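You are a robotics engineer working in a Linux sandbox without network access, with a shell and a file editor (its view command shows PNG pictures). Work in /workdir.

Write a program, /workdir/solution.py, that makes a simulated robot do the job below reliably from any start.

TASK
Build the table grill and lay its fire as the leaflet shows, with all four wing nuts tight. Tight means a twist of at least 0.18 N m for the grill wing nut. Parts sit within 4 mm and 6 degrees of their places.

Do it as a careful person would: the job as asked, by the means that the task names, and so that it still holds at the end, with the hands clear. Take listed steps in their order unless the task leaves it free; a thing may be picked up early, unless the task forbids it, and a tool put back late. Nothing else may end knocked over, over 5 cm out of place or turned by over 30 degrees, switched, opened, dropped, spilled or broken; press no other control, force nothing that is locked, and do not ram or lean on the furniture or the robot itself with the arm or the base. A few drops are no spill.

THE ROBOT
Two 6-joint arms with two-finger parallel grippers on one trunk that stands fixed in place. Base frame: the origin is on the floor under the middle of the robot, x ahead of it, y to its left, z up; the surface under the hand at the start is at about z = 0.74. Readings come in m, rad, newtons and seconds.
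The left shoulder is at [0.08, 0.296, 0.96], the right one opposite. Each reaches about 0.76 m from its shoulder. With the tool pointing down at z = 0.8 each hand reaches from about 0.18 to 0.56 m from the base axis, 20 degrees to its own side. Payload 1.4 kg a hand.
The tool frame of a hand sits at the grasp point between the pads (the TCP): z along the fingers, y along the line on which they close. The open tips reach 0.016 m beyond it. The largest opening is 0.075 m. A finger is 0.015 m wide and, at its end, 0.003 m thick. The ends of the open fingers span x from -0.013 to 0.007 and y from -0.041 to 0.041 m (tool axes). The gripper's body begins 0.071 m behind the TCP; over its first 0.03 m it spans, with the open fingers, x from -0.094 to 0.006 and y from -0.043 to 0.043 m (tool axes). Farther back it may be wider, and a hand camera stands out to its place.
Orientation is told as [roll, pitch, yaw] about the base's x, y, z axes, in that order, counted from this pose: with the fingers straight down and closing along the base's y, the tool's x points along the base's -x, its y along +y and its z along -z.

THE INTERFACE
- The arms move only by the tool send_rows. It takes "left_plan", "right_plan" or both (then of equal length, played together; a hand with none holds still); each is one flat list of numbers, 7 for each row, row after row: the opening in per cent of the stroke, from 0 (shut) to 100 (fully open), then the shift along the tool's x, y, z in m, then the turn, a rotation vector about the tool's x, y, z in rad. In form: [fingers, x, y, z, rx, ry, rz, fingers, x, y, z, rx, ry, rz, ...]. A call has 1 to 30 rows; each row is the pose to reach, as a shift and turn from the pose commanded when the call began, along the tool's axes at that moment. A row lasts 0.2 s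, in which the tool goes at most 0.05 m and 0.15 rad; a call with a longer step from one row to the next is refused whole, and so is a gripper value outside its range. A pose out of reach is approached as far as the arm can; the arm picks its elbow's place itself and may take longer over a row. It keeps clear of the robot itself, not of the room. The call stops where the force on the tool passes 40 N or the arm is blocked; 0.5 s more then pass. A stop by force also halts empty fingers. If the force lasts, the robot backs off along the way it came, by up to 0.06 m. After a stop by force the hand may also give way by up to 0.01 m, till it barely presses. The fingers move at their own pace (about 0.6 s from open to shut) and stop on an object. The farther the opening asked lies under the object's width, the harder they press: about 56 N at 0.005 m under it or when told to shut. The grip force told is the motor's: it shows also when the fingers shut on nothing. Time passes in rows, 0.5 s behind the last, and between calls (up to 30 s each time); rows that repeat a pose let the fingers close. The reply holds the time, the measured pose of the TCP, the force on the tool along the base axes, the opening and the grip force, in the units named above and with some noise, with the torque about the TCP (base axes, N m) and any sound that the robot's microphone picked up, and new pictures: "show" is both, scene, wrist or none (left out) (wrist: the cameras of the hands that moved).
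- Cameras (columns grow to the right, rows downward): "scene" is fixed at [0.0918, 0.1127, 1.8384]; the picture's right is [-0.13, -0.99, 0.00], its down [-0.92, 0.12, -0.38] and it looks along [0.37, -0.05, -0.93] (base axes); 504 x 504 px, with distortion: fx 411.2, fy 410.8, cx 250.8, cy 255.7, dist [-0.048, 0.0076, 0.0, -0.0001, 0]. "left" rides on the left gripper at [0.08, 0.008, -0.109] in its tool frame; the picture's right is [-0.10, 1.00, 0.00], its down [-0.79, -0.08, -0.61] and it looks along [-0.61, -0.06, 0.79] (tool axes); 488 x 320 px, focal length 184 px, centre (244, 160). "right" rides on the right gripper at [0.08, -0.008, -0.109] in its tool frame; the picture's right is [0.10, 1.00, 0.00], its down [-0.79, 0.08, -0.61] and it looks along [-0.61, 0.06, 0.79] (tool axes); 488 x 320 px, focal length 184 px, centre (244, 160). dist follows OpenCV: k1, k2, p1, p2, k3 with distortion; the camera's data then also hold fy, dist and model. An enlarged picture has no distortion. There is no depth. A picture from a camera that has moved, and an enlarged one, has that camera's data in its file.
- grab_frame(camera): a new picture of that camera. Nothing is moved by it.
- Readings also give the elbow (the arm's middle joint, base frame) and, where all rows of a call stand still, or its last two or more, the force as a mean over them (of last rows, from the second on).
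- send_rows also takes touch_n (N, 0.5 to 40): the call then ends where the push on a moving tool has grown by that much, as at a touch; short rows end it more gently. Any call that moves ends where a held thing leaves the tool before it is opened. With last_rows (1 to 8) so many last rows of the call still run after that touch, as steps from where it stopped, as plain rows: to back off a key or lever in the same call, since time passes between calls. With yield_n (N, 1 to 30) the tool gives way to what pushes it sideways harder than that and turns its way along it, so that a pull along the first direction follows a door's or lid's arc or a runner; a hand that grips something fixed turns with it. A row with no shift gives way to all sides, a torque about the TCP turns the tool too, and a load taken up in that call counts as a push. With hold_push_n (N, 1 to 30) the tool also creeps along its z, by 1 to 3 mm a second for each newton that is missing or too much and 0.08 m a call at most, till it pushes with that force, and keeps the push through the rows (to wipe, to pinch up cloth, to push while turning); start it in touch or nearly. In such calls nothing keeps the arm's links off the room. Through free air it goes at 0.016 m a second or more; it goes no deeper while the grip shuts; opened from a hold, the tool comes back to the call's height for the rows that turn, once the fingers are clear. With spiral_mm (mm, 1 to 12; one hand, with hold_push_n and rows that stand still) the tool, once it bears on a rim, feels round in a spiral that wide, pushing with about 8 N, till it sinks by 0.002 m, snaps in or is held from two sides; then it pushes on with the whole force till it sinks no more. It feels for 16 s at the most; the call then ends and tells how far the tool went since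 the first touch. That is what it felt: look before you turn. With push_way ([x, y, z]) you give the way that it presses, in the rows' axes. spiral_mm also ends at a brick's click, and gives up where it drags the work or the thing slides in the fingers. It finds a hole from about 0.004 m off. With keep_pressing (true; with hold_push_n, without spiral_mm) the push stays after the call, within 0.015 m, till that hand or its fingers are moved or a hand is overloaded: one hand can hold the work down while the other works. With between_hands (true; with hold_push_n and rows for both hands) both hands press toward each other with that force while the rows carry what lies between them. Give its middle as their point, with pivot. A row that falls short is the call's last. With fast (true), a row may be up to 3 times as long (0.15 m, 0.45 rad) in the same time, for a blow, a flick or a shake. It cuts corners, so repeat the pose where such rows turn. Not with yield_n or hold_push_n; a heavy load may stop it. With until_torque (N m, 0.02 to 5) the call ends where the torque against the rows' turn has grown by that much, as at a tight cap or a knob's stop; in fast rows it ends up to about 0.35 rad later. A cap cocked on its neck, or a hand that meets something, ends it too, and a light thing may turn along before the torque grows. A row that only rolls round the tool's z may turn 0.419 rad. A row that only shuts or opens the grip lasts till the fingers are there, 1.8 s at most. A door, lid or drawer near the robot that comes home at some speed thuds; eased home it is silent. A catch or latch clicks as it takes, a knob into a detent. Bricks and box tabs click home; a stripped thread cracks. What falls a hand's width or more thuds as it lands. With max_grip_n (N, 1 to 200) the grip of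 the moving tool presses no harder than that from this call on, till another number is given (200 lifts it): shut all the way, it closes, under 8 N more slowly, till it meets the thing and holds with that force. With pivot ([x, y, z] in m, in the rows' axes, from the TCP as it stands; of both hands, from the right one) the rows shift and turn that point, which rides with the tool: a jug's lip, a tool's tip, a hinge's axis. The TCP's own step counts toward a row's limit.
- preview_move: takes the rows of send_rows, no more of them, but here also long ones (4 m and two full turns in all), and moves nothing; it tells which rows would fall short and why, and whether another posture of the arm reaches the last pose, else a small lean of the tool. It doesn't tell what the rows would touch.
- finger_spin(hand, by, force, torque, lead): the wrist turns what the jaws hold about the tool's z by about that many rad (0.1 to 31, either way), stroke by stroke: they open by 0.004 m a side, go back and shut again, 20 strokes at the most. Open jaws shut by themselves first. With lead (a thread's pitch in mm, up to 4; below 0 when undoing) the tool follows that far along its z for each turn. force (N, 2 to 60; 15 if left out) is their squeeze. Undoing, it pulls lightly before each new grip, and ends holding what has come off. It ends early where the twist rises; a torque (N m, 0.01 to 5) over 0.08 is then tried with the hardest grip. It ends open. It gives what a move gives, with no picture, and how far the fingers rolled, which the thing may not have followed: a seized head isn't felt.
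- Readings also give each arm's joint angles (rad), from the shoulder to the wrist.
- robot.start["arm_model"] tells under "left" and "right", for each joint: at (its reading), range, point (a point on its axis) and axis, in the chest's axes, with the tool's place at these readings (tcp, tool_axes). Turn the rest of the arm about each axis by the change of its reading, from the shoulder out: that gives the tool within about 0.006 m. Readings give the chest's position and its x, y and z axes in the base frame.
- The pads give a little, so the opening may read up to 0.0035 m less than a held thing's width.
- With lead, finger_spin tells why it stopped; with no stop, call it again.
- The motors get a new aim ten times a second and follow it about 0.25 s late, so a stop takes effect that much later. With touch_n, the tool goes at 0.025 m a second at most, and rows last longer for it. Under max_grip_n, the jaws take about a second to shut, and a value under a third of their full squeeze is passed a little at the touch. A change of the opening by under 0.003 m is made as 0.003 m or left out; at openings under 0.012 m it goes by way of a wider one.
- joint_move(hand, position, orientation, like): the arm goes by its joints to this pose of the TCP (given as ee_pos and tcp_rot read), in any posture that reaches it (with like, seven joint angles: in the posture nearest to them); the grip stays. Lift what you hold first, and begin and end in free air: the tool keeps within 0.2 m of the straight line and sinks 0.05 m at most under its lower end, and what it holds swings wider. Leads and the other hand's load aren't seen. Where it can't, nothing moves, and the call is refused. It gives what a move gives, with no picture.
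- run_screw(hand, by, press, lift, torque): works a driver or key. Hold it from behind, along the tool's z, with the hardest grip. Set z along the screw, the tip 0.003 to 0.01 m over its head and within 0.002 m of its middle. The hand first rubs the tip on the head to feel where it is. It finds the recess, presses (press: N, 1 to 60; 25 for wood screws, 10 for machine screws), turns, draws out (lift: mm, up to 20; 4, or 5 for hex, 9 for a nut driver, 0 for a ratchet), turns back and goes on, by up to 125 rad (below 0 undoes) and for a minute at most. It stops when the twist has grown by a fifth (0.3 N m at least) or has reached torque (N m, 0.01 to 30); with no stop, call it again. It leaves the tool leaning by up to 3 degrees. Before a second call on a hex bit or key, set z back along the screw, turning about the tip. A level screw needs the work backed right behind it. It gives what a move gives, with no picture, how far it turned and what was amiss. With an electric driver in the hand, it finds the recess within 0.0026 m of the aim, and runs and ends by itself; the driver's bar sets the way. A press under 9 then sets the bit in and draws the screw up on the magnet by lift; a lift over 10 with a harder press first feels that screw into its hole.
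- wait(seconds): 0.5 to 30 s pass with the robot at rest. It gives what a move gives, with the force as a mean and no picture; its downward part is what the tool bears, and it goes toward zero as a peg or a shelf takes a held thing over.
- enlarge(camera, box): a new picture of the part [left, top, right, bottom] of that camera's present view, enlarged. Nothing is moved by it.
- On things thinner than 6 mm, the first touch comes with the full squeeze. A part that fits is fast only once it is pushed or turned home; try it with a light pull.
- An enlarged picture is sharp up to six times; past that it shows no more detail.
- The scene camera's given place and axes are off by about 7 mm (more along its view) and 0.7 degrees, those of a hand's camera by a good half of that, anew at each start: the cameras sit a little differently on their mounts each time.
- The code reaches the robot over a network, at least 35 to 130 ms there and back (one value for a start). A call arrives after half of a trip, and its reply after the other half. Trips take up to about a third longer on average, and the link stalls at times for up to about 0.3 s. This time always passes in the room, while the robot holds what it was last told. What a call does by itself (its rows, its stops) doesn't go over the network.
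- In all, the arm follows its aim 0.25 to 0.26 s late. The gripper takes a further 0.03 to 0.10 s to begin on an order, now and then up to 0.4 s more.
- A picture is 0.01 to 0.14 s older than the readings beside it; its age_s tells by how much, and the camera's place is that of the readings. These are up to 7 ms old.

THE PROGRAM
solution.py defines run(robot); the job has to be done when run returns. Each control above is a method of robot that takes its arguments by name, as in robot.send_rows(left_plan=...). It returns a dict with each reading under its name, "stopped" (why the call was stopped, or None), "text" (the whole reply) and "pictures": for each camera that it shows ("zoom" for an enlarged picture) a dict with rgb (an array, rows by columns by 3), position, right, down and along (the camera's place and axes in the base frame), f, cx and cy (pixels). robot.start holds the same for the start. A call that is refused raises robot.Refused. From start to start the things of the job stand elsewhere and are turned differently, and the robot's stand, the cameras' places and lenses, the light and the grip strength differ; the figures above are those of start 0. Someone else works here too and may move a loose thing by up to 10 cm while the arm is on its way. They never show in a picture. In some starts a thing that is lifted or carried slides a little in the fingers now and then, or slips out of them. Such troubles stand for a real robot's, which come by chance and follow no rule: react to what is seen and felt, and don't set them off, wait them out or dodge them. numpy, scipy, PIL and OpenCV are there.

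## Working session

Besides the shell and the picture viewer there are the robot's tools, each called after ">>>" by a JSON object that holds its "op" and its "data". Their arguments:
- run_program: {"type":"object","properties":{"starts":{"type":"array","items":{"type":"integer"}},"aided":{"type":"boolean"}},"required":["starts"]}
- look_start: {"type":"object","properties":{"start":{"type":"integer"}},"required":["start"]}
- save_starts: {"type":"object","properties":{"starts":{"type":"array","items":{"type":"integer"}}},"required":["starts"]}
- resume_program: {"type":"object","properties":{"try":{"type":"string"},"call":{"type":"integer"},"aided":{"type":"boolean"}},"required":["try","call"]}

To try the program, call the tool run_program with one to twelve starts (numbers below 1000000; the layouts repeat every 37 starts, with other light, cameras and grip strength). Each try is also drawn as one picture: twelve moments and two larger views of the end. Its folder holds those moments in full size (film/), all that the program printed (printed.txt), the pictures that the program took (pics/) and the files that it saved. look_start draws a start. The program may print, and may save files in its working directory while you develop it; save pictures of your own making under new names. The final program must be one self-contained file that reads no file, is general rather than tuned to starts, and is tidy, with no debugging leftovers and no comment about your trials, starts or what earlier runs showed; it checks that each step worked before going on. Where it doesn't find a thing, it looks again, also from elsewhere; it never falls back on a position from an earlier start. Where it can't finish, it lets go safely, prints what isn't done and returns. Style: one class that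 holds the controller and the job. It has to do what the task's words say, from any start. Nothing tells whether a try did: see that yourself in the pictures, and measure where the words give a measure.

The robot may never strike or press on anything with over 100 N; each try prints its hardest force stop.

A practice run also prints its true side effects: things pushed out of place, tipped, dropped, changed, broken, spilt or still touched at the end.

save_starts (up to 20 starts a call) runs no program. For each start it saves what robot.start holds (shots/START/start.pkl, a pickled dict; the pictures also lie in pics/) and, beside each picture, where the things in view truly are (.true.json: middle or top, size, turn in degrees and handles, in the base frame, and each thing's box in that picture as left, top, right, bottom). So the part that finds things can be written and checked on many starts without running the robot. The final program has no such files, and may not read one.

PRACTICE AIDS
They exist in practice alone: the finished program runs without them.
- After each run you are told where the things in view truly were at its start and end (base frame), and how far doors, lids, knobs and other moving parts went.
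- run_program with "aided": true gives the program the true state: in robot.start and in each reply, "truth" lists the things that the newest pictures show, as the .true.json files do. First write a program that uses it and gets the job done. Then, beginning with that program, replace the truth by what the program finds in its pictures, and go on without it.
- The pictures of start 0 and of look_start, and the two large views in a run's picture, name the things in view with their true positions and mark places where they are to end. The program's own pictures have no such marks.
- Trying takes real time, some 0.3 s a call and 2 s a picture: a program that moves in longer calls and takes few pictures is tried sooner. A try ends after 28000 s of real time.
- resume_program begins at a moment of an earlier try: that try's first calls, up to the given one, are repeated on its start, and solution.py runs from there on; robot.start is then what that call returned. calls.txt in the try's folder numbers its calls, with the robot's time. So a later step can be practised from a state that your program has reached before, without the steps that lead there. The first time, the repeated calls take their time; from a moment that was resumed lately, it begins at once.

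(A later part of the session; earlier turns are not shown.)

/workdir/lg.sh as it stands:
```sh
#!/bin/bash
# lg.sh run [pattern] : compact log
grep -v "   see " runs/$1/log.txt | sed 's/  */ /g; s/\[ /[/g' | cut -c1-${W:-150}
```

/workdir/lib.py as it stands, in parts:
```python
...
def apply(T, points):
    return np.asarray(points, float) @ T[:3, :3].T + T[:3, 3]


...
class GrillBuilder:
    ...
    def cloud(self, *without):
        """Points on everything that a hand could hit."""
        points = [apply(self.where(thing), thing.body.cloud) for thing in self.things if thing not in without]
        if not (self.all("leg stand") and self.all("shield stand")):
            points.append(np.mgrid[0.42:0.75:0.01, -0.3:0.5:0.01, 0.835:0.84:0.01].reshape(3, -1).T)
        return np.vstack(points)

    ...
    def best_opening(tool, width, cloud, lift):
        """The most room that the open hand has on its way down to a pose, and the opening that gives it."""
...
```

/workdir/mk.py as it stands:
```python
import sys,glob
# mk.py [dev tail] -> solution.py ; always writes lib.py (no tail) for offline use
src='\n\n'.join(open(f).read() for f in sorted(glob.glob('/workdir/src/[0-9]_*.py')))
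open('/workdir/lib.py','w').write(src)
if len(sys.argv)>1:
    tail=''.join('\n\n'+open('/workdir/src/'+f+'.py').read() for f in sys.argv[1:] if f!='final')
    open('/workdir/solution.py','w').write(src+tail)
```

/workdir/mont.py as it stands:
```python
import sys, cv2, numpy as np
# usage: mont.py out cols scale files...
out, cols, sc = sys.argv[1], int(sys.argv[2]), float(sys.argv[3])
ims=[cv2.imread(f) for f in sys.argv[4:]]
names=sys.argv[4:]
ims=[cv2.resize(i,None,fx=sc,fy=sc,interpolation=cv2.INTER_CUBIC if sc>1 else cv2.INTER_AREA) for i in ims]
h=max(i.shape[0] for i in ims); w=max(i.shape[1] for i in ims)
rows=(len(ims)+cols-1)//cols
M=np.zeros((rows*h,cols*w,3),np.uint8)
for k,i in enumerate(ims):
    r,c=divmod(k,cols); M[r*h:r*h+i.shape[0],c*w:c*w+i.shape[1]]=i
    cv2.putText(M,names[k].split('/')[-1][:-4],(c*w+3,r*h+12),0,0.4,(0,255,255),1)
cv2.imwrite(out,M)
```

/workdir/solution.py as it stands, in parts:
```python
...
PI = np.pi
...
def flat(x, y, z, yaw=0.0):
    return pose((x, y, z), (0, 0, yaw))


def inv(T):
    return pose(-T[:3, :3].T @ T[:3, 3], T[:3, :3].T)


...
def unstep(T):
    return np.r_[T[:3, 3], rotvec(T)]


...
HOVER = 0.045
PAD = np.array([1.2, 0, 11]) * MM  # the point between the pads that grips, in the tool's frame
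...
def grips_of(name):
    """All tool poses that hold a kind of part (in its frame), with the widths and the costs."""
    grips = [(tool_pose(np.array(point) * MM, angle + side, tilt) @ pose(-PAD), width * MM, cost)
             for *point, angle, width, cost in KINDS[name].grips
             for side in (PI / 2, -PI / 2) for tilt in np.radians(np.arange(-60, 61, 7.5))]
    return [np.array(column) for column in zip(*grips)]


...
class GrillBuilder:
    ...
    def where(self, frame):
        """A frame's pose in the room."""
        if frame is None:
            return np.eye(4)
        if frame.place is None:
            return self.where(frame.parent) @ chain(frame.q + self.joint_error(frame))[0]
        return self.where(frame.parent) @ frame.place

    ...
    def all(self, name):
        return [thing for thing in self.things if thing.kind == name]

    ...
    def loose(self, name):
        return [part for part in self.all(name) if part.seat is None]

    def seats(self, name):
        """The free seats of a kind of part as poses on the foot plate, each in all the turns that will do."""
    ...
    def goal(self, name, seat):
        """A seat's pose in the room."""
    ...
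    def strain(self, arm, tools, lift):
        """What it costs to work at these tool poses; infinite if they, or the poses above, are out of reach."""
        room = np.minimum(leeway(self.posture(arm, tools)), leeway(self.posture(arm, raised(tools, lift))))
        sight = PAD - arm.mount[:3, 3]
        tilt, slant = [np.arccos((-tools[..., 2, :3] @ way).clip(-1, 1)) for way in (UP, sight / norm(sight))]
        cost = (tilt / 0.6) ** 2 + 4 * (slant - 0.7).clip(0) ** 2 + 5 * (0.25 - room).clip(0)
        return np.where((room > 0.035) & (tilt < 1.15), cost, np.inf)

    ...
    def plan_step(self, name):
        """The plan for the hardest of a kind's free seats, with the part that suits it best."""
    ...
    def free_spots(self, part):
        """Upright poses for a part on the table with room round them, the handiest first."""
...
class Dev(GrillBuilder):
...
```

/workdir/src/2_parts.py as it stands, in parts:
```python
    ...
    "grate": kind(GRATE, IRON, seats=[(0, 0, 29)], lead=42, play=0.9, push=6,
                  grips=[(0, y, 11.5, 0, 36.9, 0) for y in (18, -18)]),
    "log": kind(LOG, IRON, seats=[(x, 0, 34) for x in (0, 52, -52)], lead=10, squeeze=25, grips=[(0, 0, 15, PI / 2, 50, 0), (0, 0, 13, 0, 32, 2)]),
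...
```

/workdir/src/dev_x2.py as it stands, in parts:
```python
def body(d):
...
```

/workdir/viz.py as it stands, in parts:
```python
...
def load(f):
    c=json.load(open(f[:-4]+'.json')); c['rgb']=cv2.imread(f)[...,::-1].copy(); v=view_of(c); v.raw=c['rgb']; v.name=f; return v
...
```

>>> {"op": "resume_program", "data": {"try": "015_start1", "call": 486}}

```text
start 1: the program ran to its end; ended at 374 s after 0 calls; force stops 0; side effects: none; picture: runs/022_start1/film.png
truly, at the start (base frame, m): grill foot plate middle [0.4, 0.121, 0.752], turned -93.0 degrees; ash pan middle [0.297, 0.546, 0.748], turned -108.0 degrees; grill leg middle [0.535, 0.281, 0.789], turned -90.0 degrees; grill leg middle [0.535, 0.237, 0.789], turned -90.0 degrees; grill leg middle [0.535, 0.193, 0.789], turned -90.0 degrees; grill leg middle [0.535, 0.149, 0.789], turned -90.0 degrees; fire bowl middle [0.529, 0.493, 0.762], turned 64.0 degrees; grill handle middle [0.273, 0.197, 0.747], turned -15.0 degrees; grill handle middle [0.237, 0.009, 0.747], turned -13.0 degrees; charcoal grate middle [0.524, -0.173, 0.747], turned 168.0 degrees; charcoal log middle [0.21, -0.299, 0.754], turned 27.0 degrees; charcoal log middle [0.293, -0.278, 0.754], turned 97.0 degrees; charcoal log middle [0.61, -0.303, 0.754], turned -61.0 degrees; wood-wool firelighter middle [0.267, -0.126, 0.755], turned -56.0 degrees; wood-wool firelighter middle [0.291, -0.003, 0.755], turned -77.0 degrees; cooking rack middle [0.356, -0.12, 0.759], turned -98.0 degrees
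truly, at the end (base frame, m): grill foot plate middle [0.4, 0.121, 0.752], turned -93.0 degrees; ash pan middle [0.4, 0.121, 0.754], turned 87.0 degrees; grill leg middle [0.449, 0.018, 0.791], turned -93.0 degrees; grill leg middle [0.351, 0.224, 0.791], turned -3.0 degrees; grill leg middle [0.46, 0.218, 0.791], turned -3.0 degrees; grill leg middle [0.34, 0.024, 0.791], turned 177.0 degrees; fire bowl middle [0.4, 0.12, 0.788], turned -93.0 degrees; grill handle middle [0.406, 0.22, 0.818], turned -93.0 degrees; grill handle middle [0.394, 0.02, 0.818], turned 87.0 degrees; charcoal grate middle [0.524, -0.173, 0.747], turned 168.0 degrees; charcoal log middle [0.21, -0.299, 0.754], turned 27.0 degrees; charcoal log middle [0.293, -0.278, 0.754], turned 97.0 degrees; charcoal log middle [0.61, -0.303, 0.754], turned -61.0 degrees; wood-wool firelighter middle [0.267, -0.126, 0.755], turned -56.0 degrees; wood-wool firelighter middle [0.291, -0.003, 0.755], turned -77.0 degrees; cooking rack middle [0.356, -0.12, 0.759], turned -98.0 degrees
t
    raise RuntimeError(f"no grip brings the {name} to its place")
RuntimeError: no grip brings the grate to its place
```

```bash
cd /workdir; ./lg.sh 022_start1 | tail -20; cat t18.py | head -50
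```

```text
486 0s Traceback (most recent call last):
 File "solution.py", line 1715, in dev_run
 try: body(d)
 ~~~~^^^
 File "solution.py", line 1728, in body1
 for n in ['grate']+['log']*3+['lighter']*2+['rack','shield']: d.mount(n)
 ~~~~~~~^^^
 File "solution.py", line 1710, in mount
 r=super().mount(name); s.checkpoint('done '+name); return r
 File "solution.py", line 1625, in mount
 raise RuntimeError(f"no grip brings the {name} to its place")
RuntimeError: no grip brings the grate to its place

486 0s == CHECKPOINT end real 3 cpu 4
import os,sys; os.makedirs('/tmp/x',exist_ok=True); os.chdir('/tmp/x'); sys.path.insert(0,'/workdir')
from solution import *
class R: start={}; Refused=Exception
import glob
for f in sys.argv[1:]:
    d=Dev(R,f); d.log=lambda *a:print(*a)
    for t in d.things:
        if t.kind=='leaflet': t.body=KINDS['leaflet'].body
    for n in ORDER:
        for k in range(len(KINDS[n].seats)):
            t=time.time(); p=d.plan_step(n)
            if not p:
                print('NO PLAN',n); part=d.loose(n)[0]; seat=d.seats(n)[0][0]
            else: show(d,p); part,seat=p.part,p.seat
            part.parent=d.plate; part.place=seat.copy(); part.seat=seat
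            if time.time()-t>2: print('   slow',time.time()-t)
```

>>> {"op": "resume_program", "data": {"try": "015_start0", "call": 514}}

```text
start 0: the program ran to its end; ended at 932 s after 380 calls; force stops 0; side effects: none; picture: runs/023_start0/film.png
truly, at the start (base frame, m): grill foot plate middle [0.464, 0.054, 0.752], turned 90.0 degrees; ash pan middle [0.373, 0.306, 0.748], turned -151.0 degrees; grill leg middle [0.585, 0.231, 0.789], turned -90.0 degrees; grill leg middle [0.585, 0.187, 0.789], turned -90.0 degrees; grill leg middle [0.585, 0.143, 0.789], turned -90.0 degrees; grill leg middle [0.585, 0.099, 0.789], turned -90.0 degrees; fire bowl middle [0.59, 0.388, 0.762], turned 98.0 degrees; grill handle middle [0.304, -0.079, 0.747], turned 16.0 degrees; grill handle middle [0.262, 0.161, 0.747], turned 0.0 degrees; charcoal grate middle [0.587, -0.216, 0.747], turned -79.0 degrees; charcoal log middle [0.278, -0.306, 0.754], turned -96.0 degrees; charcoal log middle [0.357, -0.362, 0.754], turned 96.0 degrees; charcoal log middle [0.436, -0.35, 0.754], turned 157.0 degrees; wood-wool firelighter middle [0.292, -0.183, 0.755], turned 140.0 degrees; wood-wool firelighter middle [0.3, -0.243, 0.755], turned -170.0 degrees; cooking rack middle [0.423, -0.176, 0.759], turned -103.0 degrees
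truly, at the end (base frame, m): grill foot plate middle [0.464, 0.054, 0.752], turned 90.0 degrees; ash pan middle [0.462, 0.054, 0.754], turned 90.0 degrees; grill leg middle [0.519, -0.046, 0.791], turned -92.0 degrees; grill leg middle [0.409, -0.046, 0.791], turned -92.0 degrees; grill leg middle [0.518, 0.154, 0.791], turned -90.0 degrees; grill leg middle [0.408, 0.154, 0.791], turned 89.0 degrees; fire bowl middle [0.463, 0.054, 0.788], turned 90.0 degrees; grill handle middle [0.464, -0.046, 0.818], turned -90.0 degrees; grill handle middle [0.462, 0.154, 0.818], turned 90.0 degrees; charcoal grate middle [0.587, -0.216, 0.747], turned -79.0 degrees; charcoal log middle [0.436, -0.35, 0.754], turned 157.0 degrees; wood-wool firelighter middle [0.292, -0.183, 0.755], turned 140.0 degrees; wood-wool firelighter middle [0.3, -0.243, 0.755], turned -170.0 degrees; cooking rack middle [0.423, -0.176, 0.759], turned -103.0 degrees; wind shield middle [0.584, -0.005, 0.783], turned -90.0 degrees; grill wing nut middle [0.409, -0.046, 0.834], turned -85.0 degrees
```

```bash
cd /workdir; ./lg.sh 023_start0 | tail -70
```

```text
514 0s PLAN nut 21 right cost 0.9 seat table pad [0. 0. 12.] tilt 8 yaws 63 150 54 54
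524 450s RELAY to [340. 0.] 60
530 459s PLAN nut 21 right cost 1.8 seat [100. 55.] pad [0. 0. 12.] tilt -7 yaws 150 -89 54 54
556 487s lower [0. 0. 2.] -> [0.3 -0.4 6.5 -3.9 -2.1 2.7] F6
560 490s RESULT [0.4 0.7 6.1 2.2 -0.1 0.9]
566 504s stroke r tilt 0.4 1.63>-0.69 at -0.68 sum 0.0 w 33 T 0.12 h 6.0 [-0.9 -0.2 -0.3] False
574 512s stroke r tilt 0.4 0.85>-0.69 at -0.68 sum 2.3 w 15 T 0.10 h 5.6 [-0.2 0.2 -0.6] False
582 522s stroke r tilt 0.4 0.89>-0.69 at -0.68 sum 3.8 w 33 T 0.04 h 5.4 [-0.5 -0.7 -0.7] False
588 530s stroke r tilt 0.4 0.89>-0.69 at -0.68 sum 5.4 w 15 T 0.10 h 5.3 [0.8 -0.5 0.1] False
595 538s stroke r tilt 0.4 0.90>-0.69 at -0.68 sum 7.0 w 33 T 0.14 h 5.1 [-0.4 -0.9 1. ] False
601 546s stroke r tilt 0.4 0.91>-0.69 at -0.68 sum 8.6 w 15 T 0.10 h 5.0 [0.8 1.2 -0.4] False
608 554s stroke r tilt 0.4 0.88>-0.69 at -0.68 sum 10.2 w 33 T 0.12 h 4.8 [0.5 -0.2 0.8] False
615 562s stroke r tilt 0.4 0.93>-0.69 at -0.68 sum 11.7 w 15 T 0.07 h 4.6 [0.5 0.7 1.4] False
621 570s stroke r tilt 0.4 0.90>-0.69 at -0.68 sum 13.3 w 33 T 0.09 h 4.4 [-0.1 1. -1.2] False
627 579s stroke r tilt 0.4 0.90>-0.69 at -0.68 sum 14.9 w 15 T 0.08 h 4.3 [-0.3 0.3 -0.1] False
633 586s stroke r tilt 0.4 0.90>-0.69 at -0.68 sum 16.5 w 33 T 0.12 h 4.1 [-0.9 -0.9 -2. ] False
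640 594s stroke r tilt 0.4 0.93>-0.69 at -0.68 sum 18.1 w 15 T 0.11 h 3.9 [-1. -0.6 0.5] False
648 603s stroke r tilt 0.4 0.84>-0.69 at -0.69 sum 19.7 w 33 T 0.11 h 3.5 [-1.5 -0.5 -1. ] False
655 612s stroke r tilt 0.4 0.94>-0.69 at -0.68 sum 21.2 w 15 T 0.10 h 3.5 [-0.3 -1.3 -1. ] False
662 620s stroke r tilt 0.4 0.84>-0.69 at -0.69 sum 22.8 w 33 T 0.11 h 3.2 [1.4 1.2 -1.3] False
669 628s stroke r tilt 0.4 0.94>-0.69 at -0.68 sum 24.4 w 15 T 0.10 h 3.0 [-0.1 -0.5 1.3] False
675 636s stroke r tilt 0.4 0.89>-0.69 at -0.68 sum 26.0 w 33 T 0.11 h 2.7 [-0.1 -0.1 -1.4] False
681 643s stroke r tilt 0.4 0.88>-0.69 at -0.68 sum 27.5 w 15 T 0.06 h 2.5 [-0.1 0.5 -0.9] False
687 651s stroke r tilt 0.4 0.89>-0.69 at -0.69 sum 29.1 w 33 T 0.07 h 2.2 [-0.5 -0.5 -0.5] False
693 659s stroke r tilt 0.4 0.91>-0.69 at -0.68 sum 30.7 w 15 T 0.13 h 2.0 [-1. -0.1 -4. ] False
701 669s stroke r tilt 0.4 0.90>-0.69 at -0.68 sum 32.3 w 33 T 0.06 h 1.8 [0.4 0.1 0.8] False
708 678s stroke r tilt 0.4 0.90>-0.69 at -0.68 sum 33.8 w 15 T 0.08 h 1.6 [1.9 1.2 4. ] False
715 690s stroke r tilt 0.4 0.93>-0.69 at -0.68 sum 35.4 w 33 T 0.13 h 1.3 [-1.1 -1.4 -0.4] False
723 704s stroke r tilt 0.4 0.88>-0.69 at -0.70 sum 37.0 w 15 T 0.42 h 1.1 [-1.1 -0. -0.8] True
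726 707s == CHECKPOINT done nut real 667 cpu 81
726 707s PLAN nut 22 left cost 0.8 seat [100. -55.] pad [0. 0. 12.] tilt -0 yaws 87 -149 54 54
758 745s lower [0. 0. 2.] -> [-1.1 0.1 11.1 -11.2 -2.1 -1.1] F0
772 753s lower [0.7 -0.1 2.1] -> [-0.6 1.4 10.8 -3.9 -2.5 2.4] F2
786 761s lower [1. -0.9 2. ] -> [-1.5 2.1 10.5 8.2 3.8 0.7] F6
800 769s lower [1.9 -2.3 2. ] -> [0.6 -1. 5.5 -2. 5.3 -3.3] F5
805 773s RESULT [-0.6 0.5 5.9 2.6 1.1 -3.7]
813 795s stroke r tilt 0.0 2.11>-1.03 at -1.03 sum 0.0 w 15 T 0.08 h 5.9 [-0.2 -0.3 -1.3] False
819 806s stroke r tilt 0.0 2.11>-1.04 at -1.03 sum 3.1 w 15 T 0.13 h 5.5 [1. 0.2 -0.6] False
825 816s stroke r tilt 0.0 2.12>-1.03 at -1.02 sum 6.3 w 15 T 0.15 h 5.1 [-0.6 -1.1 0.2] False
831 825s stroke r tilt 0.0 2.13>-1.00 at -1.00 sum 9.4 w 15 T 0.08 h 4.6 [0.6 -1.2 -0.2] False
837 835s stroke r tilt 0.0 2.17>-0.97 at -0.97 sum 12.5 w 15 T 0.07 h 4.2 [0.2 0.8 -0.5] False
843 845s stroke r tilt 0.0 2.18>-0.96 at -0.96 sum 15.7 w 15 T 0.13 h 3.7 [0.2 -0.7 0.1] False
849 856s stroke r tilt 0.0 2.19>-0.94 at -0.94 sum 18.8 w 15 T 0.10 h 3.3 [0.6 -1.2 -0.2] False
855 866s stroke r tilt 0.0 2.22>-0.92 at -0.91 sum 22.0 w 15 T 0.06 h 2.7 [1.5 -0.5 0.1] False
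861 876s stroke r tilt 0.0 2.23>-0.91 at -0.90 sum 25.1 w 15 T 0.10 h 2.2 [0.7 0.4 1.7] False
867 885s stroke r tilt 0.0 2.25>-0.89 at -0.88 sum 28.2 w 15 T 0.09 h 1.7 [-0.3 -0.3 -0.5] False
874 896s stroke r tilt 0.0 2.22>-0.87 at -0.86 sum 31.4 w 15 T 0.07 h 1.4 [-0.9 -0. 0. ] False
881 914s stroke r tilt 0.0 2.33>-0.81 at -0.79 sum 34.4 w 15 T 0.13 h 0.8 [-0.3 -0. 0.1] False
891 929s stroke r tilt 0.0 2.33>-0.81 at 1.32 sum 37.6 w 15 T 0.45 h 0.3 [0. -0.5 0.6] True
894 932s == CHECKPOINT done nut real 1171 cpu 91
894 932s == CHECKPOINT end real 1171 cpu 91
```

```bash
cd /workdir; cat > t20.py <<'E'
import os,sys; os.makedirs('/tmp/x',exist_ok=True); os.chdir('/tmp/x'); sys.path.insert(0,'/workdir')
from solution import *
signal.alarm(200)
class R: start={}; Refused=Exception
d=Dev(R,'/workdir/runs/015_start1/ck/486.pkl'); d.log=lambda *a:print(*a)
bowl=d.all('bowl')[0]; print(bowl.place.round(3),bowl.seat.round(3))
bowl.place=bowl.place@flat(0,0,0,PI); bowl.seat=bowl.seat@flat(0,0,0,PI)
part=d.loose('grate')[0]; print(d.where(part).round(3))
goals=[d.goal('grate',s) for s in d.seats('grate')[0]]
grips,w,c=grips_of('grate')
for arm in d.arms:
    a=d.strain(arm,d.where(part)@grips,HOVER); b=d.strain(arm,np.array(goals)[:,None]@grips,.062)
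    print(arm.name,a.min(),b.min(),(a+1.5*b).min())
print(d.plan_step('grate'))
print(len(list(islice(d.free_spots(part),60))))
E
python3 t20.py
```

```text
[[ 1. -0.  0.  0.]
 [ 0.  1.  0. -0.]
 [-0. -0.  1.  0.]
 [ 0.  0.  0.  1.]] [[1. 0. 0. 0.]
 [0. 1. 0. 0.]
 [0. 0. 1. 0.]
 [0. 0. 0. 1.]]
[[ 1.   0.2 -0.   0.5]
 [-0.2  1.   0.  -0.2]
 [ 0.  -0.   1.   0.7]
 [ 0.   0.   0.   1. ]]
left inf 3.2247258251267845e-06 inf
right 1.680014019091067e-07 0.7316608878031154 1.8124561639402883
None
12
```

```bash
cd /workdir; cat >> t20.py <<'E'
np.set_printoptions(precision=3)
arm=d.arms[1]; picks=d.where(part)@grips; places=np.array(goals)[:,None]@grips
tot=d.strain(arm,picks,HOVER)+1.5*d.strain(arm,places,.062)
oth=d.cloud(part)
for i in np.argsort(tot,axis=None)[:8]:
    g,k=np.unravel_index(i,tot.shape)
    print(g,k,k%17*7.5-60,tot[g,k],d.best_opening(picks[k],w[k],np.vstack([oth,apply(d.where(part),part.body.cloud)]),HOVER),d.best_opening(places[g,k],w[k],np.vstack([oth,apply(goals[g],part.body.cloud)]),.062))
for k in range(17):
    print(k*7.5-60,d.best_opening(picks[k],w[k],apply(d.where(part),part.body.cloud),HOVER))
print(len(d.sites)); 
E
python3 t20.py | tail -27
```

```text
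12
1 45 22.5 1.8124561639402883 (np.float64(0.0007756069019043826), np.float64(0.0499)) (np.float64(0.0007756069019042716), np.float64(0.0499))
1 57 -15.0 2.167547718904559 (np.float64(0.0011232264438173628), np.float64(0.0499)) (np.float64(-0.005358188888652655), np.float64(0.0499))
1 56 -22.5 2.41427905731899 (np.float64(0.0007756069019043826), np.float64(0.0499)) (np.float64(-0.0060853369629919815), np.float64(0.0449))
1 55 -30.0 3.088704742236125 (np.float64(0.0003291651245989208), np.float64(0.0499)) (np.float64(-0.00610628264294851), np.float64(0.056900000000000006))
1 46 30.0 3.497852660346086 (np.float64(0.0003291651245989208), np.float64(0.0499)) (np.float64(0.0003291651245989208), np.float64(0.0499))
1 12 30.0 3.497852660346086 (np.float64(0.0005676914536240146), np.float64(0.0499)) (np.float64(0.0005676914536241256), np.float64(0.0499))
1 54 -37.5 4.122416900438298 (np.float64(-0.0002084601455121099), np.float64(0.056900000000000006)) (np.float64(-0.006367531886703803), np.float64(0.0499))
1 53 -45.0 5.487508738230998 (np.float64(-0.0006606102618468609), np.float64(0.0499)) (np.float64(-0.006294129828022557), np.float64(0.0499))
-60.0 (np.float64(-0.029983550670713344), np.float64(0.0449))
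-52.5 (np.float64(-0.014147761351125276), np.float64(0.0449))
-45.0 (np.float64(-0.0006606102618468262), np.float64(0.056900000000000006))
-37.5 (np.float64(-0.00020846014551222092), np.float64(0.056900000000000006))
-30.0 (np.float64(0.0003291651245989208), np.float64(0.0449))
-22.5 (np.float64(0.0007756069019043826), np.float64(0.0499))
-15.0 (np.float64(0.0011232264438173628), np.float64(0.0499))
-7.5 (np.float64(0.00136607588359762), np.float64(0.0499))
0.0 (np.float64(0.0015000000000000707), np.float64(0.0499))
7.5 (np.float64(0.0009744973069374524), np.float64(0.0499))
15.0 (np.float64(0.0003467693085098672), np.float64(0.056900000000000006))
22.5 (np.float64(1.3408627413730688e-05), np.float64(0.0499))
30.0 (np.float64(0.0005676914536240146), np.float64(0.0499))
37.5 (np.float64(0.0005220535692982559), np.float64(0.0499))
45.0 (np.float64(2.0458146424498502e-05), np.float64(0.056900000000000006))
52.5 (np.float64(-0.006110837789476409), np.float64(0.056900000000000006))
60.0 (np.float64(-0.025002305631680377), np.float64(0.056900000000000006))
23
```

```bash
cd /workdir; sed -i 's/grips=\[(0, y, 11.5, 0, 36.9, 0) for y in (18, -18)\]),/grips=[(0, y, 12.3, 0, 36.9, 0) for y in (18, -18)]),/' src/2_parts.py; python3 mk.py dev_base dev_show dev_x3; python3 t20.py | sed -n 13,16p | cut -c1-200
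```

```text
right 1.680014019091067e-07 0.7480977229274876 1.8371114166268463
namespace(arm=namespace(name='right', side=-1, foot=array([[ 1. ,  0. ,  0. ,  0.1],
       [ 0. ,  1. ,  0. , -0.3],
       [ 0. ,  0. ,  1. ,  0.9],
```

>>> {"op": "resume_program", "data": {"try": "015_start1", "call": 486}}

```text
start 1: the program ran to its end; ended at 488 s after 204 calls; force stops 0; side effects: tb grate is still touched; picture: runs/024_start1/film.png
truly, at the start (base frame, m): grill foot plate middle [0.4, 0.121, 0.752], turned -93.0 degrees; ash pan middle [0.297, 0.546, 0.748], turned -108.0 degrees; grill leg middle [0.535, 0.281, 0.789], turned -90.0 degrees; grill leg middle [0.535, 0.237, 0.789], turned -90.0 degrees; grill leg middle [0.535, 0.193, 0.789], turned -90.0 degrees; grill leg middle [0.535, 0.149, 0.789], turned -90.0 degrees; fire bowl middle [0.529, 0.493, 0.762], turned 64.0 degrees; grill handle middle [0.273, 0.197, 0.747], turned -15.0 degrees; grill handle middle [0.237, 0.009, 0.747], turned -13.0 degrees; charcoal grate middle [0.524, -0.173, 0.747], turned 168.0 degrees; charcoal log middle [0.21, -0.299, 0.754], turned 27.0 degrees; charcoal log middle [0.293, -0.278, 0.754], turned 97.0 degrees; charcoal log middle [0.61, -0.303, 0.754], turned -61.0 degrees; wood-wool firelighter middle [0.267, -0.126, 0.755], turned -56.0 degrees; wood-wool firelighter middle [0.291, -0.003, 0.755], turned -77.0 degrees; cooking rack middle [0.356, -0.12, 0.759], turned -98.0 degrees
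truly, at the end (base frame, m): grill foot plate middle [0.4, 0.121, 0.752], turned -93.0 degrees; ash pan middle [0.4, 0.121, 0.754], turned 87.0 degrees; grill leg middle [0.449, 0.018, 0.791], turned -93.0 degrees; grill leg middle [0.35, 0.224, 0.791], turned -3.0 degrees; grill leg middle [0.46, 0.218, 0.791], turned -3.0 degrees; grill leg middle [0.34, 0.024, 0.791], turned 177.0 degrees; fire bowl middle [0.4, 0.12, 0.788], turned -93.0 degrees; grill handle middle [0.406, 0.22, 0.818], turned -93.0 degrees; grill handle middle [0.395, 0.021, 0.818], turned 87.0 degrees; charcoal grate middle [0.399, 0.117, 0.819], turned 87.0 degrees; charcoal log middle [0.21, -0.299, 0.754], turned 27.0 degrees; charcoal log middle [0.293, -0.278, 0.754], turned 97.0 degrees; charcoal log middle [0.61, -0.303, 0.754], turned -61.0 degrees; wood-wool firelighter middle [0.291, -0.003, 0.755], turned -77.0 degrees; cooking rack middle [0.356, -0.12, 0.759], turned -98.0 degrees; wind shield middle [0.534, 0.045, 0.783], turned -90.0 degrees
ne 1472, in enter
    raise RuntimeError(f"the {plan.part.kind} does not go in")
RuntimeError: the grate does not go in
```

```bash
cd /workdir; ./lg.sh 024_start1 | head -20; grep "see" runs/024_start1/log.txt | sed 's/  */ /g' | sed -n 1,45p | cut -c1-110; ls runs/024_start1/o | tr '\n' ' '
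```

```text
486 0s PLAN grate 6 right cost 3.9 seat [0. 0.] pad [0. -18. 12.3] tilt 22 yaws 78 -3 50 50
527 411s lower [0. 0. 36.] -> [-1.3 -1.3 40.7 -3.8 -0.9 4.8] F0
546 420s lower [0.8 0.8 36. ] -> [-0.2 1.8 38.6 -0.7 33.5 9.9] F-3
564 428s lower [0.8 -0.2 36. ] -> [0.2 -2.9 40.8 -8.8 -3.5 2.5] F-2
584 438s lower [0.7 1.3 36. ] -> [1.5 -0.3 40.9 -5.8 -6. 0.3] F-1
604 448s lower [0. 1.8 36. ] -> [-0.8 3.2 37.9 -2.6 68.5 20. ] F-2
624 458s lower [0. -0.3 36. ] -> [1.3 -3.5 40.6 -9. -5.8 -2. ] F-2
642 466s lower [-0.3 1.6 36. ] -> [-0.3 0.9 42. 4.5 -1.6 3.8] F-2
662 475s lower [-0.3 1.5 36. ] -> [-0. 1.4 40.8 4.4 -0.7 1.6] F-2
680 483s lower [-0.5 0.2 36. ] -> [0.4 1.5 43.4 6.3 -4.7 2.8] F-2
690 487s lower [-0.3 -0.5 37.4] -> [1.2 0.4 41.6 4.2 -8.7 -1.3] F-2
690 487s Traceback (most recent call last):
 File "solution.py", line 1715, in dev_run
 try: body(d)
 ~~~~^^^
 File "solution.py", line 1728, in body1
 for n in ['grate']+['log']*3+['lighter']*2+['rack','shield']: d.mount(n)
 ~~~~~~~^^^
 File "solution.py", line 1710, in mount
 r=super().mount(name); s.checkpoint('done '+name); return r
490 385s see grate 6 0.79 1810 [-0.8 -0.3 -2.3 -6.6 0.6 6.4] m1.2
492 387s see grate 6 0.78 1824 [ 0.1 -0.7 -0.4 -2. 0.4 0.2] m0.7
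494 388s see grate 6 0.79 1489 [-0.2 -0.3 -0.3 -0.7 0.5 -1.4] m0.4
495 389s see nudge [-0.6 -0.4 1.2] -> [-0.2 -1.2 1.6] [-3.8 -1.1 0.4 7.2 8.9 47.9]
496 390s see nudge [-0.2 -1.2 1.6] -> [-0.4 0.1 2.1] [-1.2 -4. 6.2 4.1 15. 62.6]
497 391s see nudge [-0.4 0.1 2.1] -> [-0.4 0.9 1.7] [ 3. 1.6 -1.7 3.6 -2.4 17.9]
498 392s see nudge [-0.4 0.9 1.7] -> [-0.4 2.3 2.3] [-0.3 -1.5 1.1 6.4 11.4 47.8]
499 393s see nudge [-0.4 2.3 2.3] -> [-0.5 2.4 2.5] [ 0.5 -4.1 7.3 1.7 1.5 52.7]
502 396s see grate 6 0.77 1678 [-0.2 -0.3 0.2 -3.9 -4.7 -6.6] m0.4
507 401s see grate 6 0.73 1673 [-0.2 0.5 -0.5 -2.2 -2.7 -0.5] m2.1
507 401s see plate 1 0.59 1350 [-0. -0.2 -0. -1.3 -2.8 0.7] m0.6
507 401s see bowl 3 0.73 397 [ 0. 0.3 -0. 1.8 1.5 -0.8] m0.9
512 403s see grate 6 0.75 1647 [-0.1 0.1 -0.1 -0.5 -0.7 -1. ] m0.6
512 403s see plate 1 0.60 1474 [-0.2 -1.2 1.3 0. 0.2 -1.8] m1.4
512 403s see bowl 3 0.79 356 [ 0.1 0.3 -0.1 -2.1 -0.3 -2. ] m1.3
513 404s see nudge [-4.2 -2.9 -6.5] -> [-2.2 -1.5 -4.7] [ 0.2 -0.3 -4.4 -4.5 -3.4 7.9]
514 405s see nudge [-2.2 -1.5 -4.7] -> [-2.6 0.1 -3.7] [ 3.2 -2.9 2.7 -4.4 -2.8 -6.9]
515 406s see nudge [-2.6 0.1 -3.7] -> [-0.8 -1.8 -2.5] [-2.2 -5.4 7. -2.6 -7.2 -2.2]
519 406s see grate 6 0.75 1669 [-0.1 0.2 -0.2 -1.5 -0.5 0.6] m1.3
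519 406s see plate 1 0.59 1515 [ 0.5 0.5 -0.1 -0.1 0.4 1. ] m0.7
519 406s see bowl 3 0.71 421 [ 0. 0.2 -0.1 1.1 0.7 -0.7] m0.9
520 408s see nudge [-0.4 -2.5 -3. ] -> [-1.8 0.8 0. ] [ 1.7 1. -14.5 8.3 11. 1.7]
521 408s see nudge [-1.8 0.8 0. ] -> [-1.2 0.8 0.8] [ 1.1 -1.1 0.1 -0.4 -5.5 -3.2]
522 409s see nudge [-1.2 0.8 0.8] -> [-0.6 -0.5 0.7] [ 1. 0.9 -0.1 2. -9.2 1. ]
527 411s see grate 6 0.74 1585 [ 0. -0.2 0.1 1.7 -2.3 1.6] m2.2
527 411s see plate 1 0.60 1497 [ 0. -0.1 -0.5 1.8 0.6 1.1] m1.1
527 411s see bowl 3 0.70 386 [ 0. 0.1 0. -1.5 -0.2 -1.1] m1.0
532 413s see grate 6 0.74 1675 [ 0. -0.1 0. 0.8 -2. 1.7] m1.8
532 413s see plate 1 0.58 1481 [-0. -0.5 0.3 -0.2 -0.8 -1.3] m0.6
532 413s see bowl 3 0.70 418 [ 0. 0.2 -0.1 0.2 0.7 -0.8] m0.8
533 414s see nudge [-2.2 -2.5 -2.1] -> [-0.2 2.2 0.8] [ 3. -0.3 -7.6 -9.9 -3.2 -3.3]
534 415s see nudge [-0.2 2.2 0.8] -> [-1.9 -2.4 0.5] [ 0.2 -2.6 4.3 14.5 -6. 3. ]
535 416s see nudge [-1.9 -2.4 0.5] -> [-0.3 0.8 0.7] [ 0.5 1.3 -1.4 -12.5 1.4 -1.1]
539 416s see grate 6 0.73 1678 [ 0. -0. -0.1 0.2 -2.1 1.4] m1.7
539 416s see plate 1 0.60 1476 [ 1.1 1.1 0.8 -1.6 -0.8 2.6] m1.6
539 416s see bowl 3 0.79 426 [ 0. 0.1 -0.1 1. 0.2 -0.2] m0.7
540 417s see nudge [ 0.7 -0.3 -0.1] -> [-1.5 -0.2 -0.6] [-0.8 0.2 -0.3 5.7 10.6 -1.8]
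541 418s see nudge [-1.5 -0.2 -0.6] -> [ 0.2 0.2 -1.1] [ -0.5 -1.1 5.8 -10.7 -4.2 0.6]
546 420s see grate 6 0.76 1477 [ 0. -0. 0. -0.1 -0.9 -1. ] m0.0
546 420s see plate 1 0.59 1640 [ 0.4 1.2 -0.5 -0.1 1.7 3.1] m1.3
546 420s see bowl 3 0.66 549 [ 0.2 0. -0.1 -0.1 -0.1 -0.8] m0.6
551 422s see grate 6 0.76 1584 [ 0. 0. -0. 0.1 -0.5 -0.8] m0.0
551 422s see plate 1 0.57 1620 [ 0.4 -0.3 1.7 -1.5 -1.4 0.9] m1.3
551 422s see bowl 3 0.65 525 [ 0.2 -0. 0.2 -1. 0.1 -0.9] m1.0
552 423s see nudge [-2. 2.1 -8.9] -> [ 0. -0.2 -0.9] [ -0.4 -16.1 3. 9.2 -15.6 -10.6]
0490.jpg 0492.jpg 0494.jpg 0502.jpg 0507.jpg 0512.jpg 0519.jpg 0527.jpg 0532.jpg 0539.jpg 0546.jpg 0551.jpg 0556.jpg 0564.jpg 0569.jpg 0576.jpg 0584.jpg 0589.jpg 0596.jpg 0604.jpg 0609.jpg 0616.jpg 0624.jpg 0629.jpg 0636.jpg 0642.jpg 0647.jpg 0654.jpg 0662.jpg 0667.jpg 0674.jpg 0680.jpg 0685.jpg 0690.jpg 
```

```bash
cd /workdir; python3 mont.py v/a.jpg 2 0.8 runs/024_start1/o/0527.jpg runs/024_start1/o/0546.jpg runs/024_start1/o/0604.jpg runs/024_start1/o/0662.jpg
```

```text
(no output)
```

View /workdir/v/a.jpg

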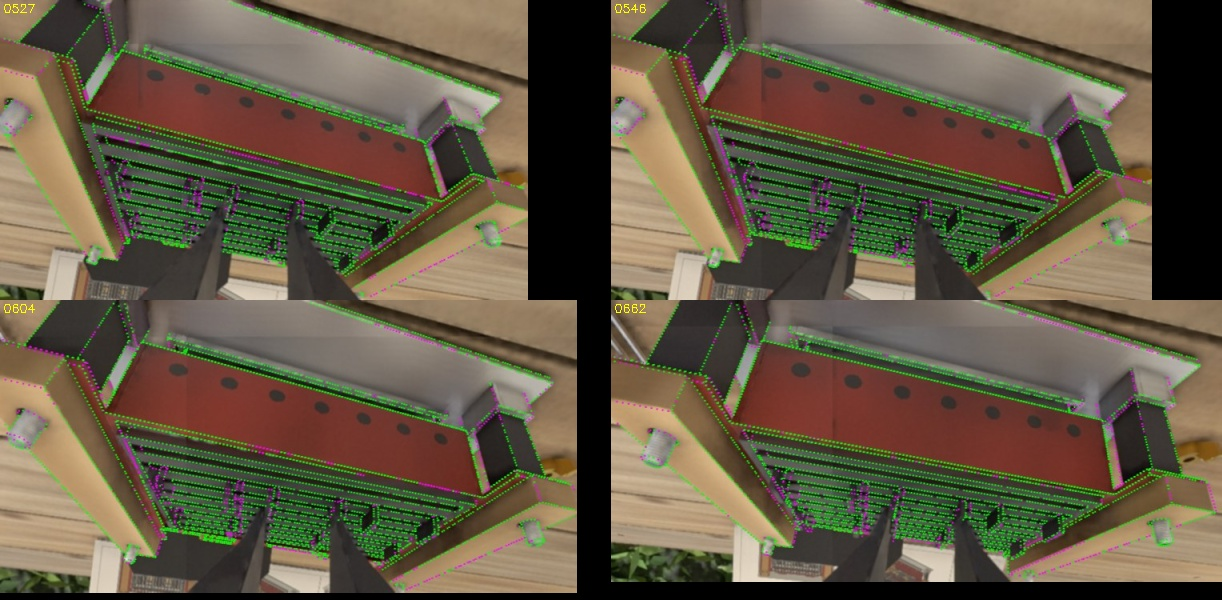

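```bash
cd /workdir; python3 - <<'E'
import cv2,glob,json
im=cv2.imread('runs/024_start1/o/0690.jpg'); print(im.shape)
cv2.imwrite('v/a.jpg',cv2.resize(im,None,fx=2,fy=2,interpolation=cv2.INTER_CUBIC))
print(sorted(glob.glob('runs/024_start1/pics/*'))[-6:])
for t in json.load(open(glob.glob('shots/1/pics/*scene*.true.json')[0])) if True else []:
    if isinstance(t,dict) and any(k in t['name'] for k in ('grate','bowl','rack','shield','log','light')): print(t['name'],t['centre'],t['size'])
E
ls runs/024_start1
```

```text
(352, 778, 3)
['runs/024_start1/pics/732_zoom.json', 'runs/024_start1/pics/732_zoom.png', 'runs/024_start1/pics/733_zoom.json', 'runs/024_start1/pics/733_zoom.png', 'runs/024_start1/pics/734_zoom.json', 'runs/024_start1/pics/734_zoom.png']
calls.log
calls.txt
ck
film
film.png
log.txt
o
pics
printed.txt
solution.py
```

View /workdir/v/a.jpg

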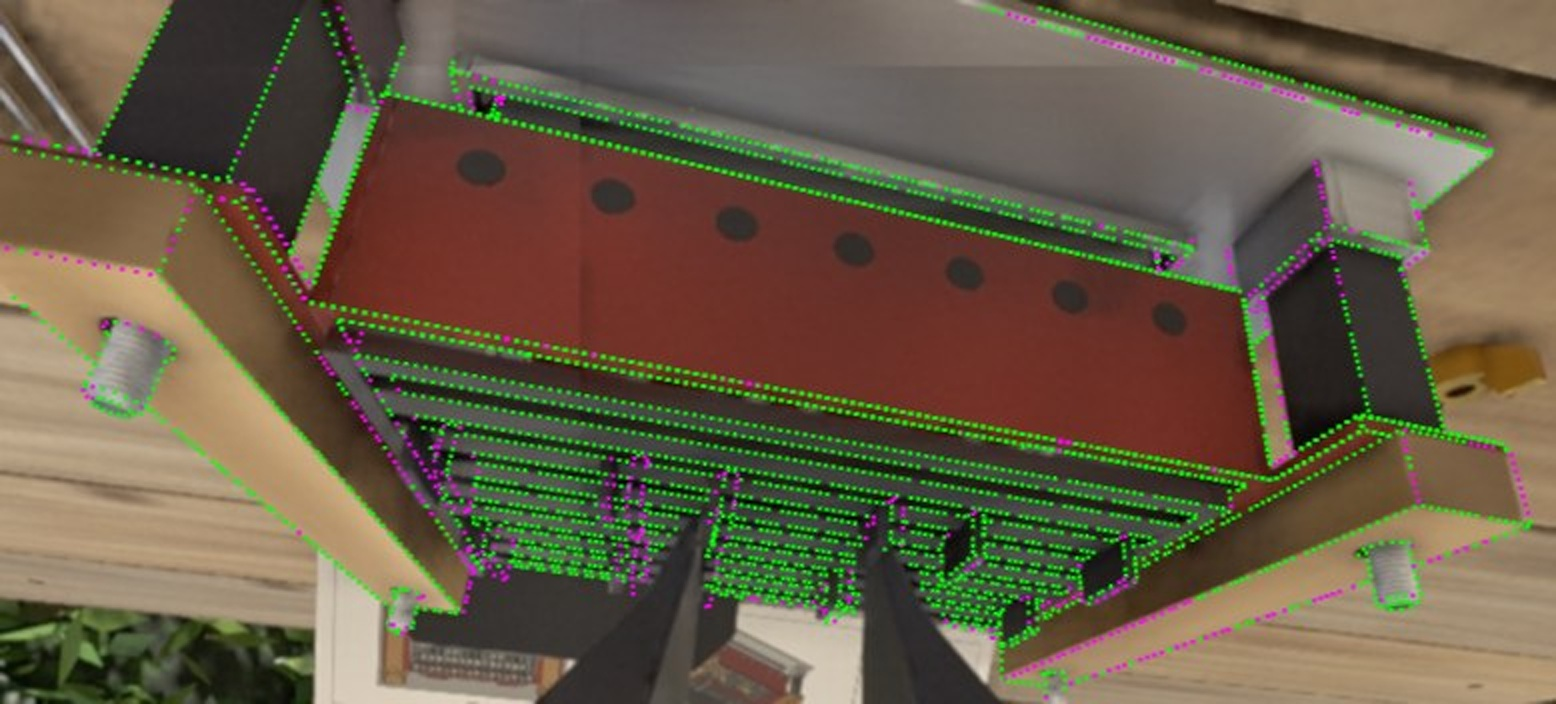

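```bash
cd /workdir; cat > t21.py <<'E'
import os,sys; os.makedirs('/tmp/x',exist_ok=True); os.chdir('/tmp/x'); sys.path.insert(0,'/workdir')
from solution import *
import glob
class R: start={}; Refused=Exception
fs=sorted(glob.glob('/workdir/runs/015_start1/ck/*.pkl'),key=lambda f:int(f.split('/')[-1][:-4]))+['/workdir/runs/024_start1/ck/690.pkl']
for f in fs:
    d=Dev(R,f)
    print(f[-8:],*[(unstep(inv(a.mount)@a.camera.place)*1000) for a in d.arms], np.sqrt(np.diag(d.cov)[d.arms[1].camera.at])*1000)
a=d.arms[1]; print(apply(inv(a.held.place),PAD)*1000, np.sqrt(np.diag(d.cov)[a.held.at])*1000)
E
python3 t21.py; grep "tool" runs/015_start1/log.txt | head
```

```text
k/56.pkl [-6.1  2.7  2.9  3.1 -6.5 -5. ] [ 1.6 -1.8 -4.1  6.1  2.8  4. ] [0.6 0.5 0.4 3.9 3.8 2.5]
k/86.pkl [-6.   2.7  3.   3.2 -6.6 -4.9] [ 1.6 -1.8 -4.1  6.1  2.8  4. ] [0.6 0.5 0.4 3.9 3.8 2.5]
k/96.pkl [-6.   2.6  3.   3.2 -6.6 -4.9] [ 1.6 -1.8 -4.1  6.1  2.8  4. ] [0.6 0.5 0.4 3.9 3.8 2.5]
/119.pkl [-6.   2.6  3.   3.2 -6.6 -4.9] [ 1.6 -1.8 -4.1  6.1  2.8  4. ] [0.6 0.5 0.4 3.9 3.8 2.5]
/146.pkl [-6.   2.6  3.   3.2 -6.6 -4.9] [ 1.6 -1.8 -4.1  6.1  2.8  4. ] [0.6 0.5 0.4 3.9 3.8 2.5]
/165.pkl [-6.   2.6  3.1  3.1 -6.6 -5. ] [ 1.6 -1.8 -4.1  6.1  2.8  4. ] [0.6 0.5 0.4 3.9 3.8 2.5]
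/182.pkl [-6.   2.6  3.2  3.1 -6.6 -5. ] [ 1.6 -1.8 -4.1  6.1  2.8  4. ] [0.6 0.5 0.4 3.9 3.8 2.5]
/207.pkl [-6.   2.6  3.2  3.2 -6.5 -5. ] [ 1.6 -1.8 -4.1  6.1  2.8  4. ] [0.6 0.5 0.4 3.9 3.8 2.5]
/226.pkl [-6.   2.6  3.2  3.2 -6.6 -5. ] [ 1.6 -1.8 -4.1  6.1  2.8  4. ] [0.6 0.5 0.4 3.9 3.8 2.5]
/247.pkl [-6.   2.6  3.3  3.3 -6.5 -5. ] [ 1.6 -1.8 -4.1  6.1  2.8  4. ] [0.6 0.5 0.4 3.9 3.8 2.5]
/282.pkl [-6.   2.6  3.3  3.3 -6.6 -5. ] [ 1.6 -1.8 -4.1  6.1  2.8  4. ] [0.6 0.5 0.4 3.9 3.8 2.5]
/336.pkl [-6.   2.6  3.3  3.3 -6.6 -5. ] [ 1.6 -1.8 -4.1  6.1  2.8  4. ] [0.6 0.5 0.4 3.9 3.8 2.5]
/393.pkl [-6.   2.6  3.3  3.3 -6.6 -5. ] [ 1.6 -1.8 -4.1  6.1  2.8  4. ] [0.6 0.5 0.4 3.9 3.8 2.5]
/426.pkl [-6.   2.6  3.3  3.1 -6.6 -5. ] [ 1.6 -1.8 -4.1  6.1  2.8  4. ] [0.6 0.5 0.4 3.9 3.8 2.5]
/439.pkl [-6.   2.6  3.3  3.1 -6.6 -5. ] [ 1.6 -1.8 -4.1  6.1  2.8  4. ] [0.6 0.5 0.4 3.9 3.8 2.5]
/473.pkl [-6.   2.5  3.4  3.  -6.7 -4.9] [ 1.6 -1.8 -4.1  6.1  2.8  4. ] [0.6 0.5 0.4 3.9 3.8 2.5]
/486.pkl [-6.   2.5  3.4  3.  -6.7 -5. ] [ 1.6 -1.8 -4.1  6.1  2.8  4. ] [0.6 0.5 0.4 3.9 3.8 2.5]
/690.pkl [-6.   2.5  3.4  3.  -6.7 -5. ] [ 1.4 -1.8 -4.2  5.8  3.5  3.4] [0.6 0.5 0.4 3.9 3.8 2.5]
[  2.5 -13.9  16.9] [0.2 0.4 0.3 3.9 2.3 4.2]
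16 28s    see left tool 0.63 179 [-0.   0.1  0.1 -1.2 -1.   0.5] m0.3
18 29s    see left tool 0.49 207 [-0.1  0.  -0.   0.4 -1.8  0. ] m0.4
20 30s    see left tool 0.59 200 [ 0.1 -0.  -0.1 -0.6 -0.9 -0.1] m0.4
40 55s    see right tool 0.62 180 [-0.  -0.   0.   1.  -1.  -0.3] m0.2
42 57s    see right tool 0.48 196 [ 0.  -0.  -0.  -0.  -1.9 -0.6] m0.4
44 58s    see right tool 0.54 200 [ 0.1 -0.  -0.1 -0.2 -2.   0.1] m0.5
```

```bash
cd /workdir; grep "see grate" runs/024_start1/log.txt | sed 's/  */ /g; s/see grate 6//' | cut -c1-70 | sed -n 4,40p
```

```text
502 396s  0.77 1678 [-0.2 -0.3 0.2 -3.9 -4.7 -6.6] m0.4
507 401s  0.73 1673 [-0.2 0.5 -0.5 -2.2 -2.7 -0.5] m2.1
512 403s  0.75 1647 [-0.1 0.1 -0.1 -0.5 -0.7 -1. ] m0.6
519 406s  0.75 1669 [-0.1 0.2 -0.2 -1.5 -0.5 0.6] m1.3
527 411s  0.74 1585 [ 0. -0.2 0.1 1.7 -2.3 1.6] m2.2
532 413s  0.74 1675 [ 0. -0.1 0. 0.8 -2. 1.7] m1.8
539 416s  0.73 1678 [ 0. -0. -0.1 0.2 -2.1 1.4] m1.7
546 420s  0.76 1477 [ 0. -0. 0. -0.1 -0.9 -1. ] m0.0
551 422s  0.76 1584 [ 0. 0. -0. 0.1 -0.5 -0.8] m0.0
556 423s  0.75 1598 [-0. 0.1 -0.1 -1.5 -1. -0.7] m0.7
564 428s  0.74 1544 [ 0. -0.1 0.1 -0.1 -0.5 1.1] m0.7
569 430s  0.75 1591 [-0. 0.1 -0.1 -0.5 -0.6 0.5] m0.6
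576 433s  0.75 1593 [ 0. 0. -0. -1. -1. 0.4] m0.9
584 438s  0.74 1600 [-0. -0. -0.1 -0.6 -1.1 1.1] m1.1
589 440s  0.74 1601 [ 0. -0. 0. 0. -1.1 0.9] m1.0
596 443s  0.74 1593 [ 0. 0. -0.1 -0.5 -1.3 0.9] m1.2
604 448s  0.76 1499 [ 0.2 -0.5 0.3 -2.1 -0.8 -1.2] m0.2
609 450s  0.76 1609 [-0.1 0.2 -0.1 0.8 1.3 2.5] m0.1
616 453s  0.74 1607 [ 0.1 0.2 -0.1 -1.5 -1. -1.2] m0.9
624 458s  0.77 1507 [ 0. -0.2 0.1 -0.1 -2. 0.6] m1.3
629 460s  0.75 1612 [-0. 0.1 -0.1 -0.4 -1.3 1.1] m1.1
636 463s  0.76 1613 [-0. 0.1 -0.1 -0.9 -1.2 0.9] m1.2
642 466s  0.77 1508 [ 0. -0.1 0. -0.2 -1.4 0.9] m1.1
647 468s  0.75 1614 [ 0.1 -0. -0. -0.7 -1.2 1.2] m1.3
654 471s  0.75 1607 [-0.1 0.2 -0.1 -1. -1.5 0.9] m1.5
662 475s  0.73 1504 [-0.1 0.2 -0.2 -2.8 -2.4 1.3] m2.8
667 477s  0.73 1615 [-0.2 0.3 -0.3 -3.2 -2.5 1.6] m3.3
674 480s  0.72 1603 [-0.1 0.4 -0.4 -3.7 -2.4 1.7] m3.6
680 483s  0.72 1612 [-0.2 0.4 -0.4 -3.6 -2.4 1.6] m3.6
685 485s  0.71 1607 [-0.2 0.4 -0.4 -3.6 -2.3 1.5] m3.5
690 487s  0.74 1503 [-0.2 0.2 -0.3 -2.4 -2.3 1.5] m2.8
```

```bash
cd /workdir; python3 mont.py v/a.jpg 2 1.2 runs/024_start1/o/0494.jpg runs/024_start1/o/0502.jpg; ls shots/1 shots/1/pics; head -c 700 shots/1/pics/*scene.true.json
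```

```text
shots/1:
pics
start.pkl

shots/1/pics:
000_left.json
000_left.png
000_left.true.json
000_right.json
000_right.png
000_right.true.json
000_scene.json
000_scene.png
000_scene.true.json
{"time_s": 0.0, "things": [{"name": "grill foot plate", "centre": [0.4, 0.121, 0.752], "size": [0.24, 0.15, 0.024], "yaw": -93.0, "tilt": 0, "foot_top_z": [0.74, 0.764], "box": [207, 251, 299, 314]}, {"name": "ash pan", "centre": [0.297, 0.546, 0.748], "size": [0.15, 0.08, 0.016], "yaw": -108.0, "tilt": 0, "foot_top_z": [0.74, 0.756], "box": [93, 333, 137, 366]}, {"name": "grill leg", "centre": [0.535, 0.281, 0.789], "size": [0.016, 0.016, 0.09], "yaw": -90.0, "tilt": 0, "foot_top_z": [0.744, 0.834], "box": [182, 237, 191, 249]}, {"name": "grill leg", "centre": [0.535, 0.237, 0.789], "size": [0.016, 0.016, 0.09], "yaw": -90.0, "tilt": 0, "foot_top_z": [0.744, 0.834], "box": [198, 234, 207, 2
```

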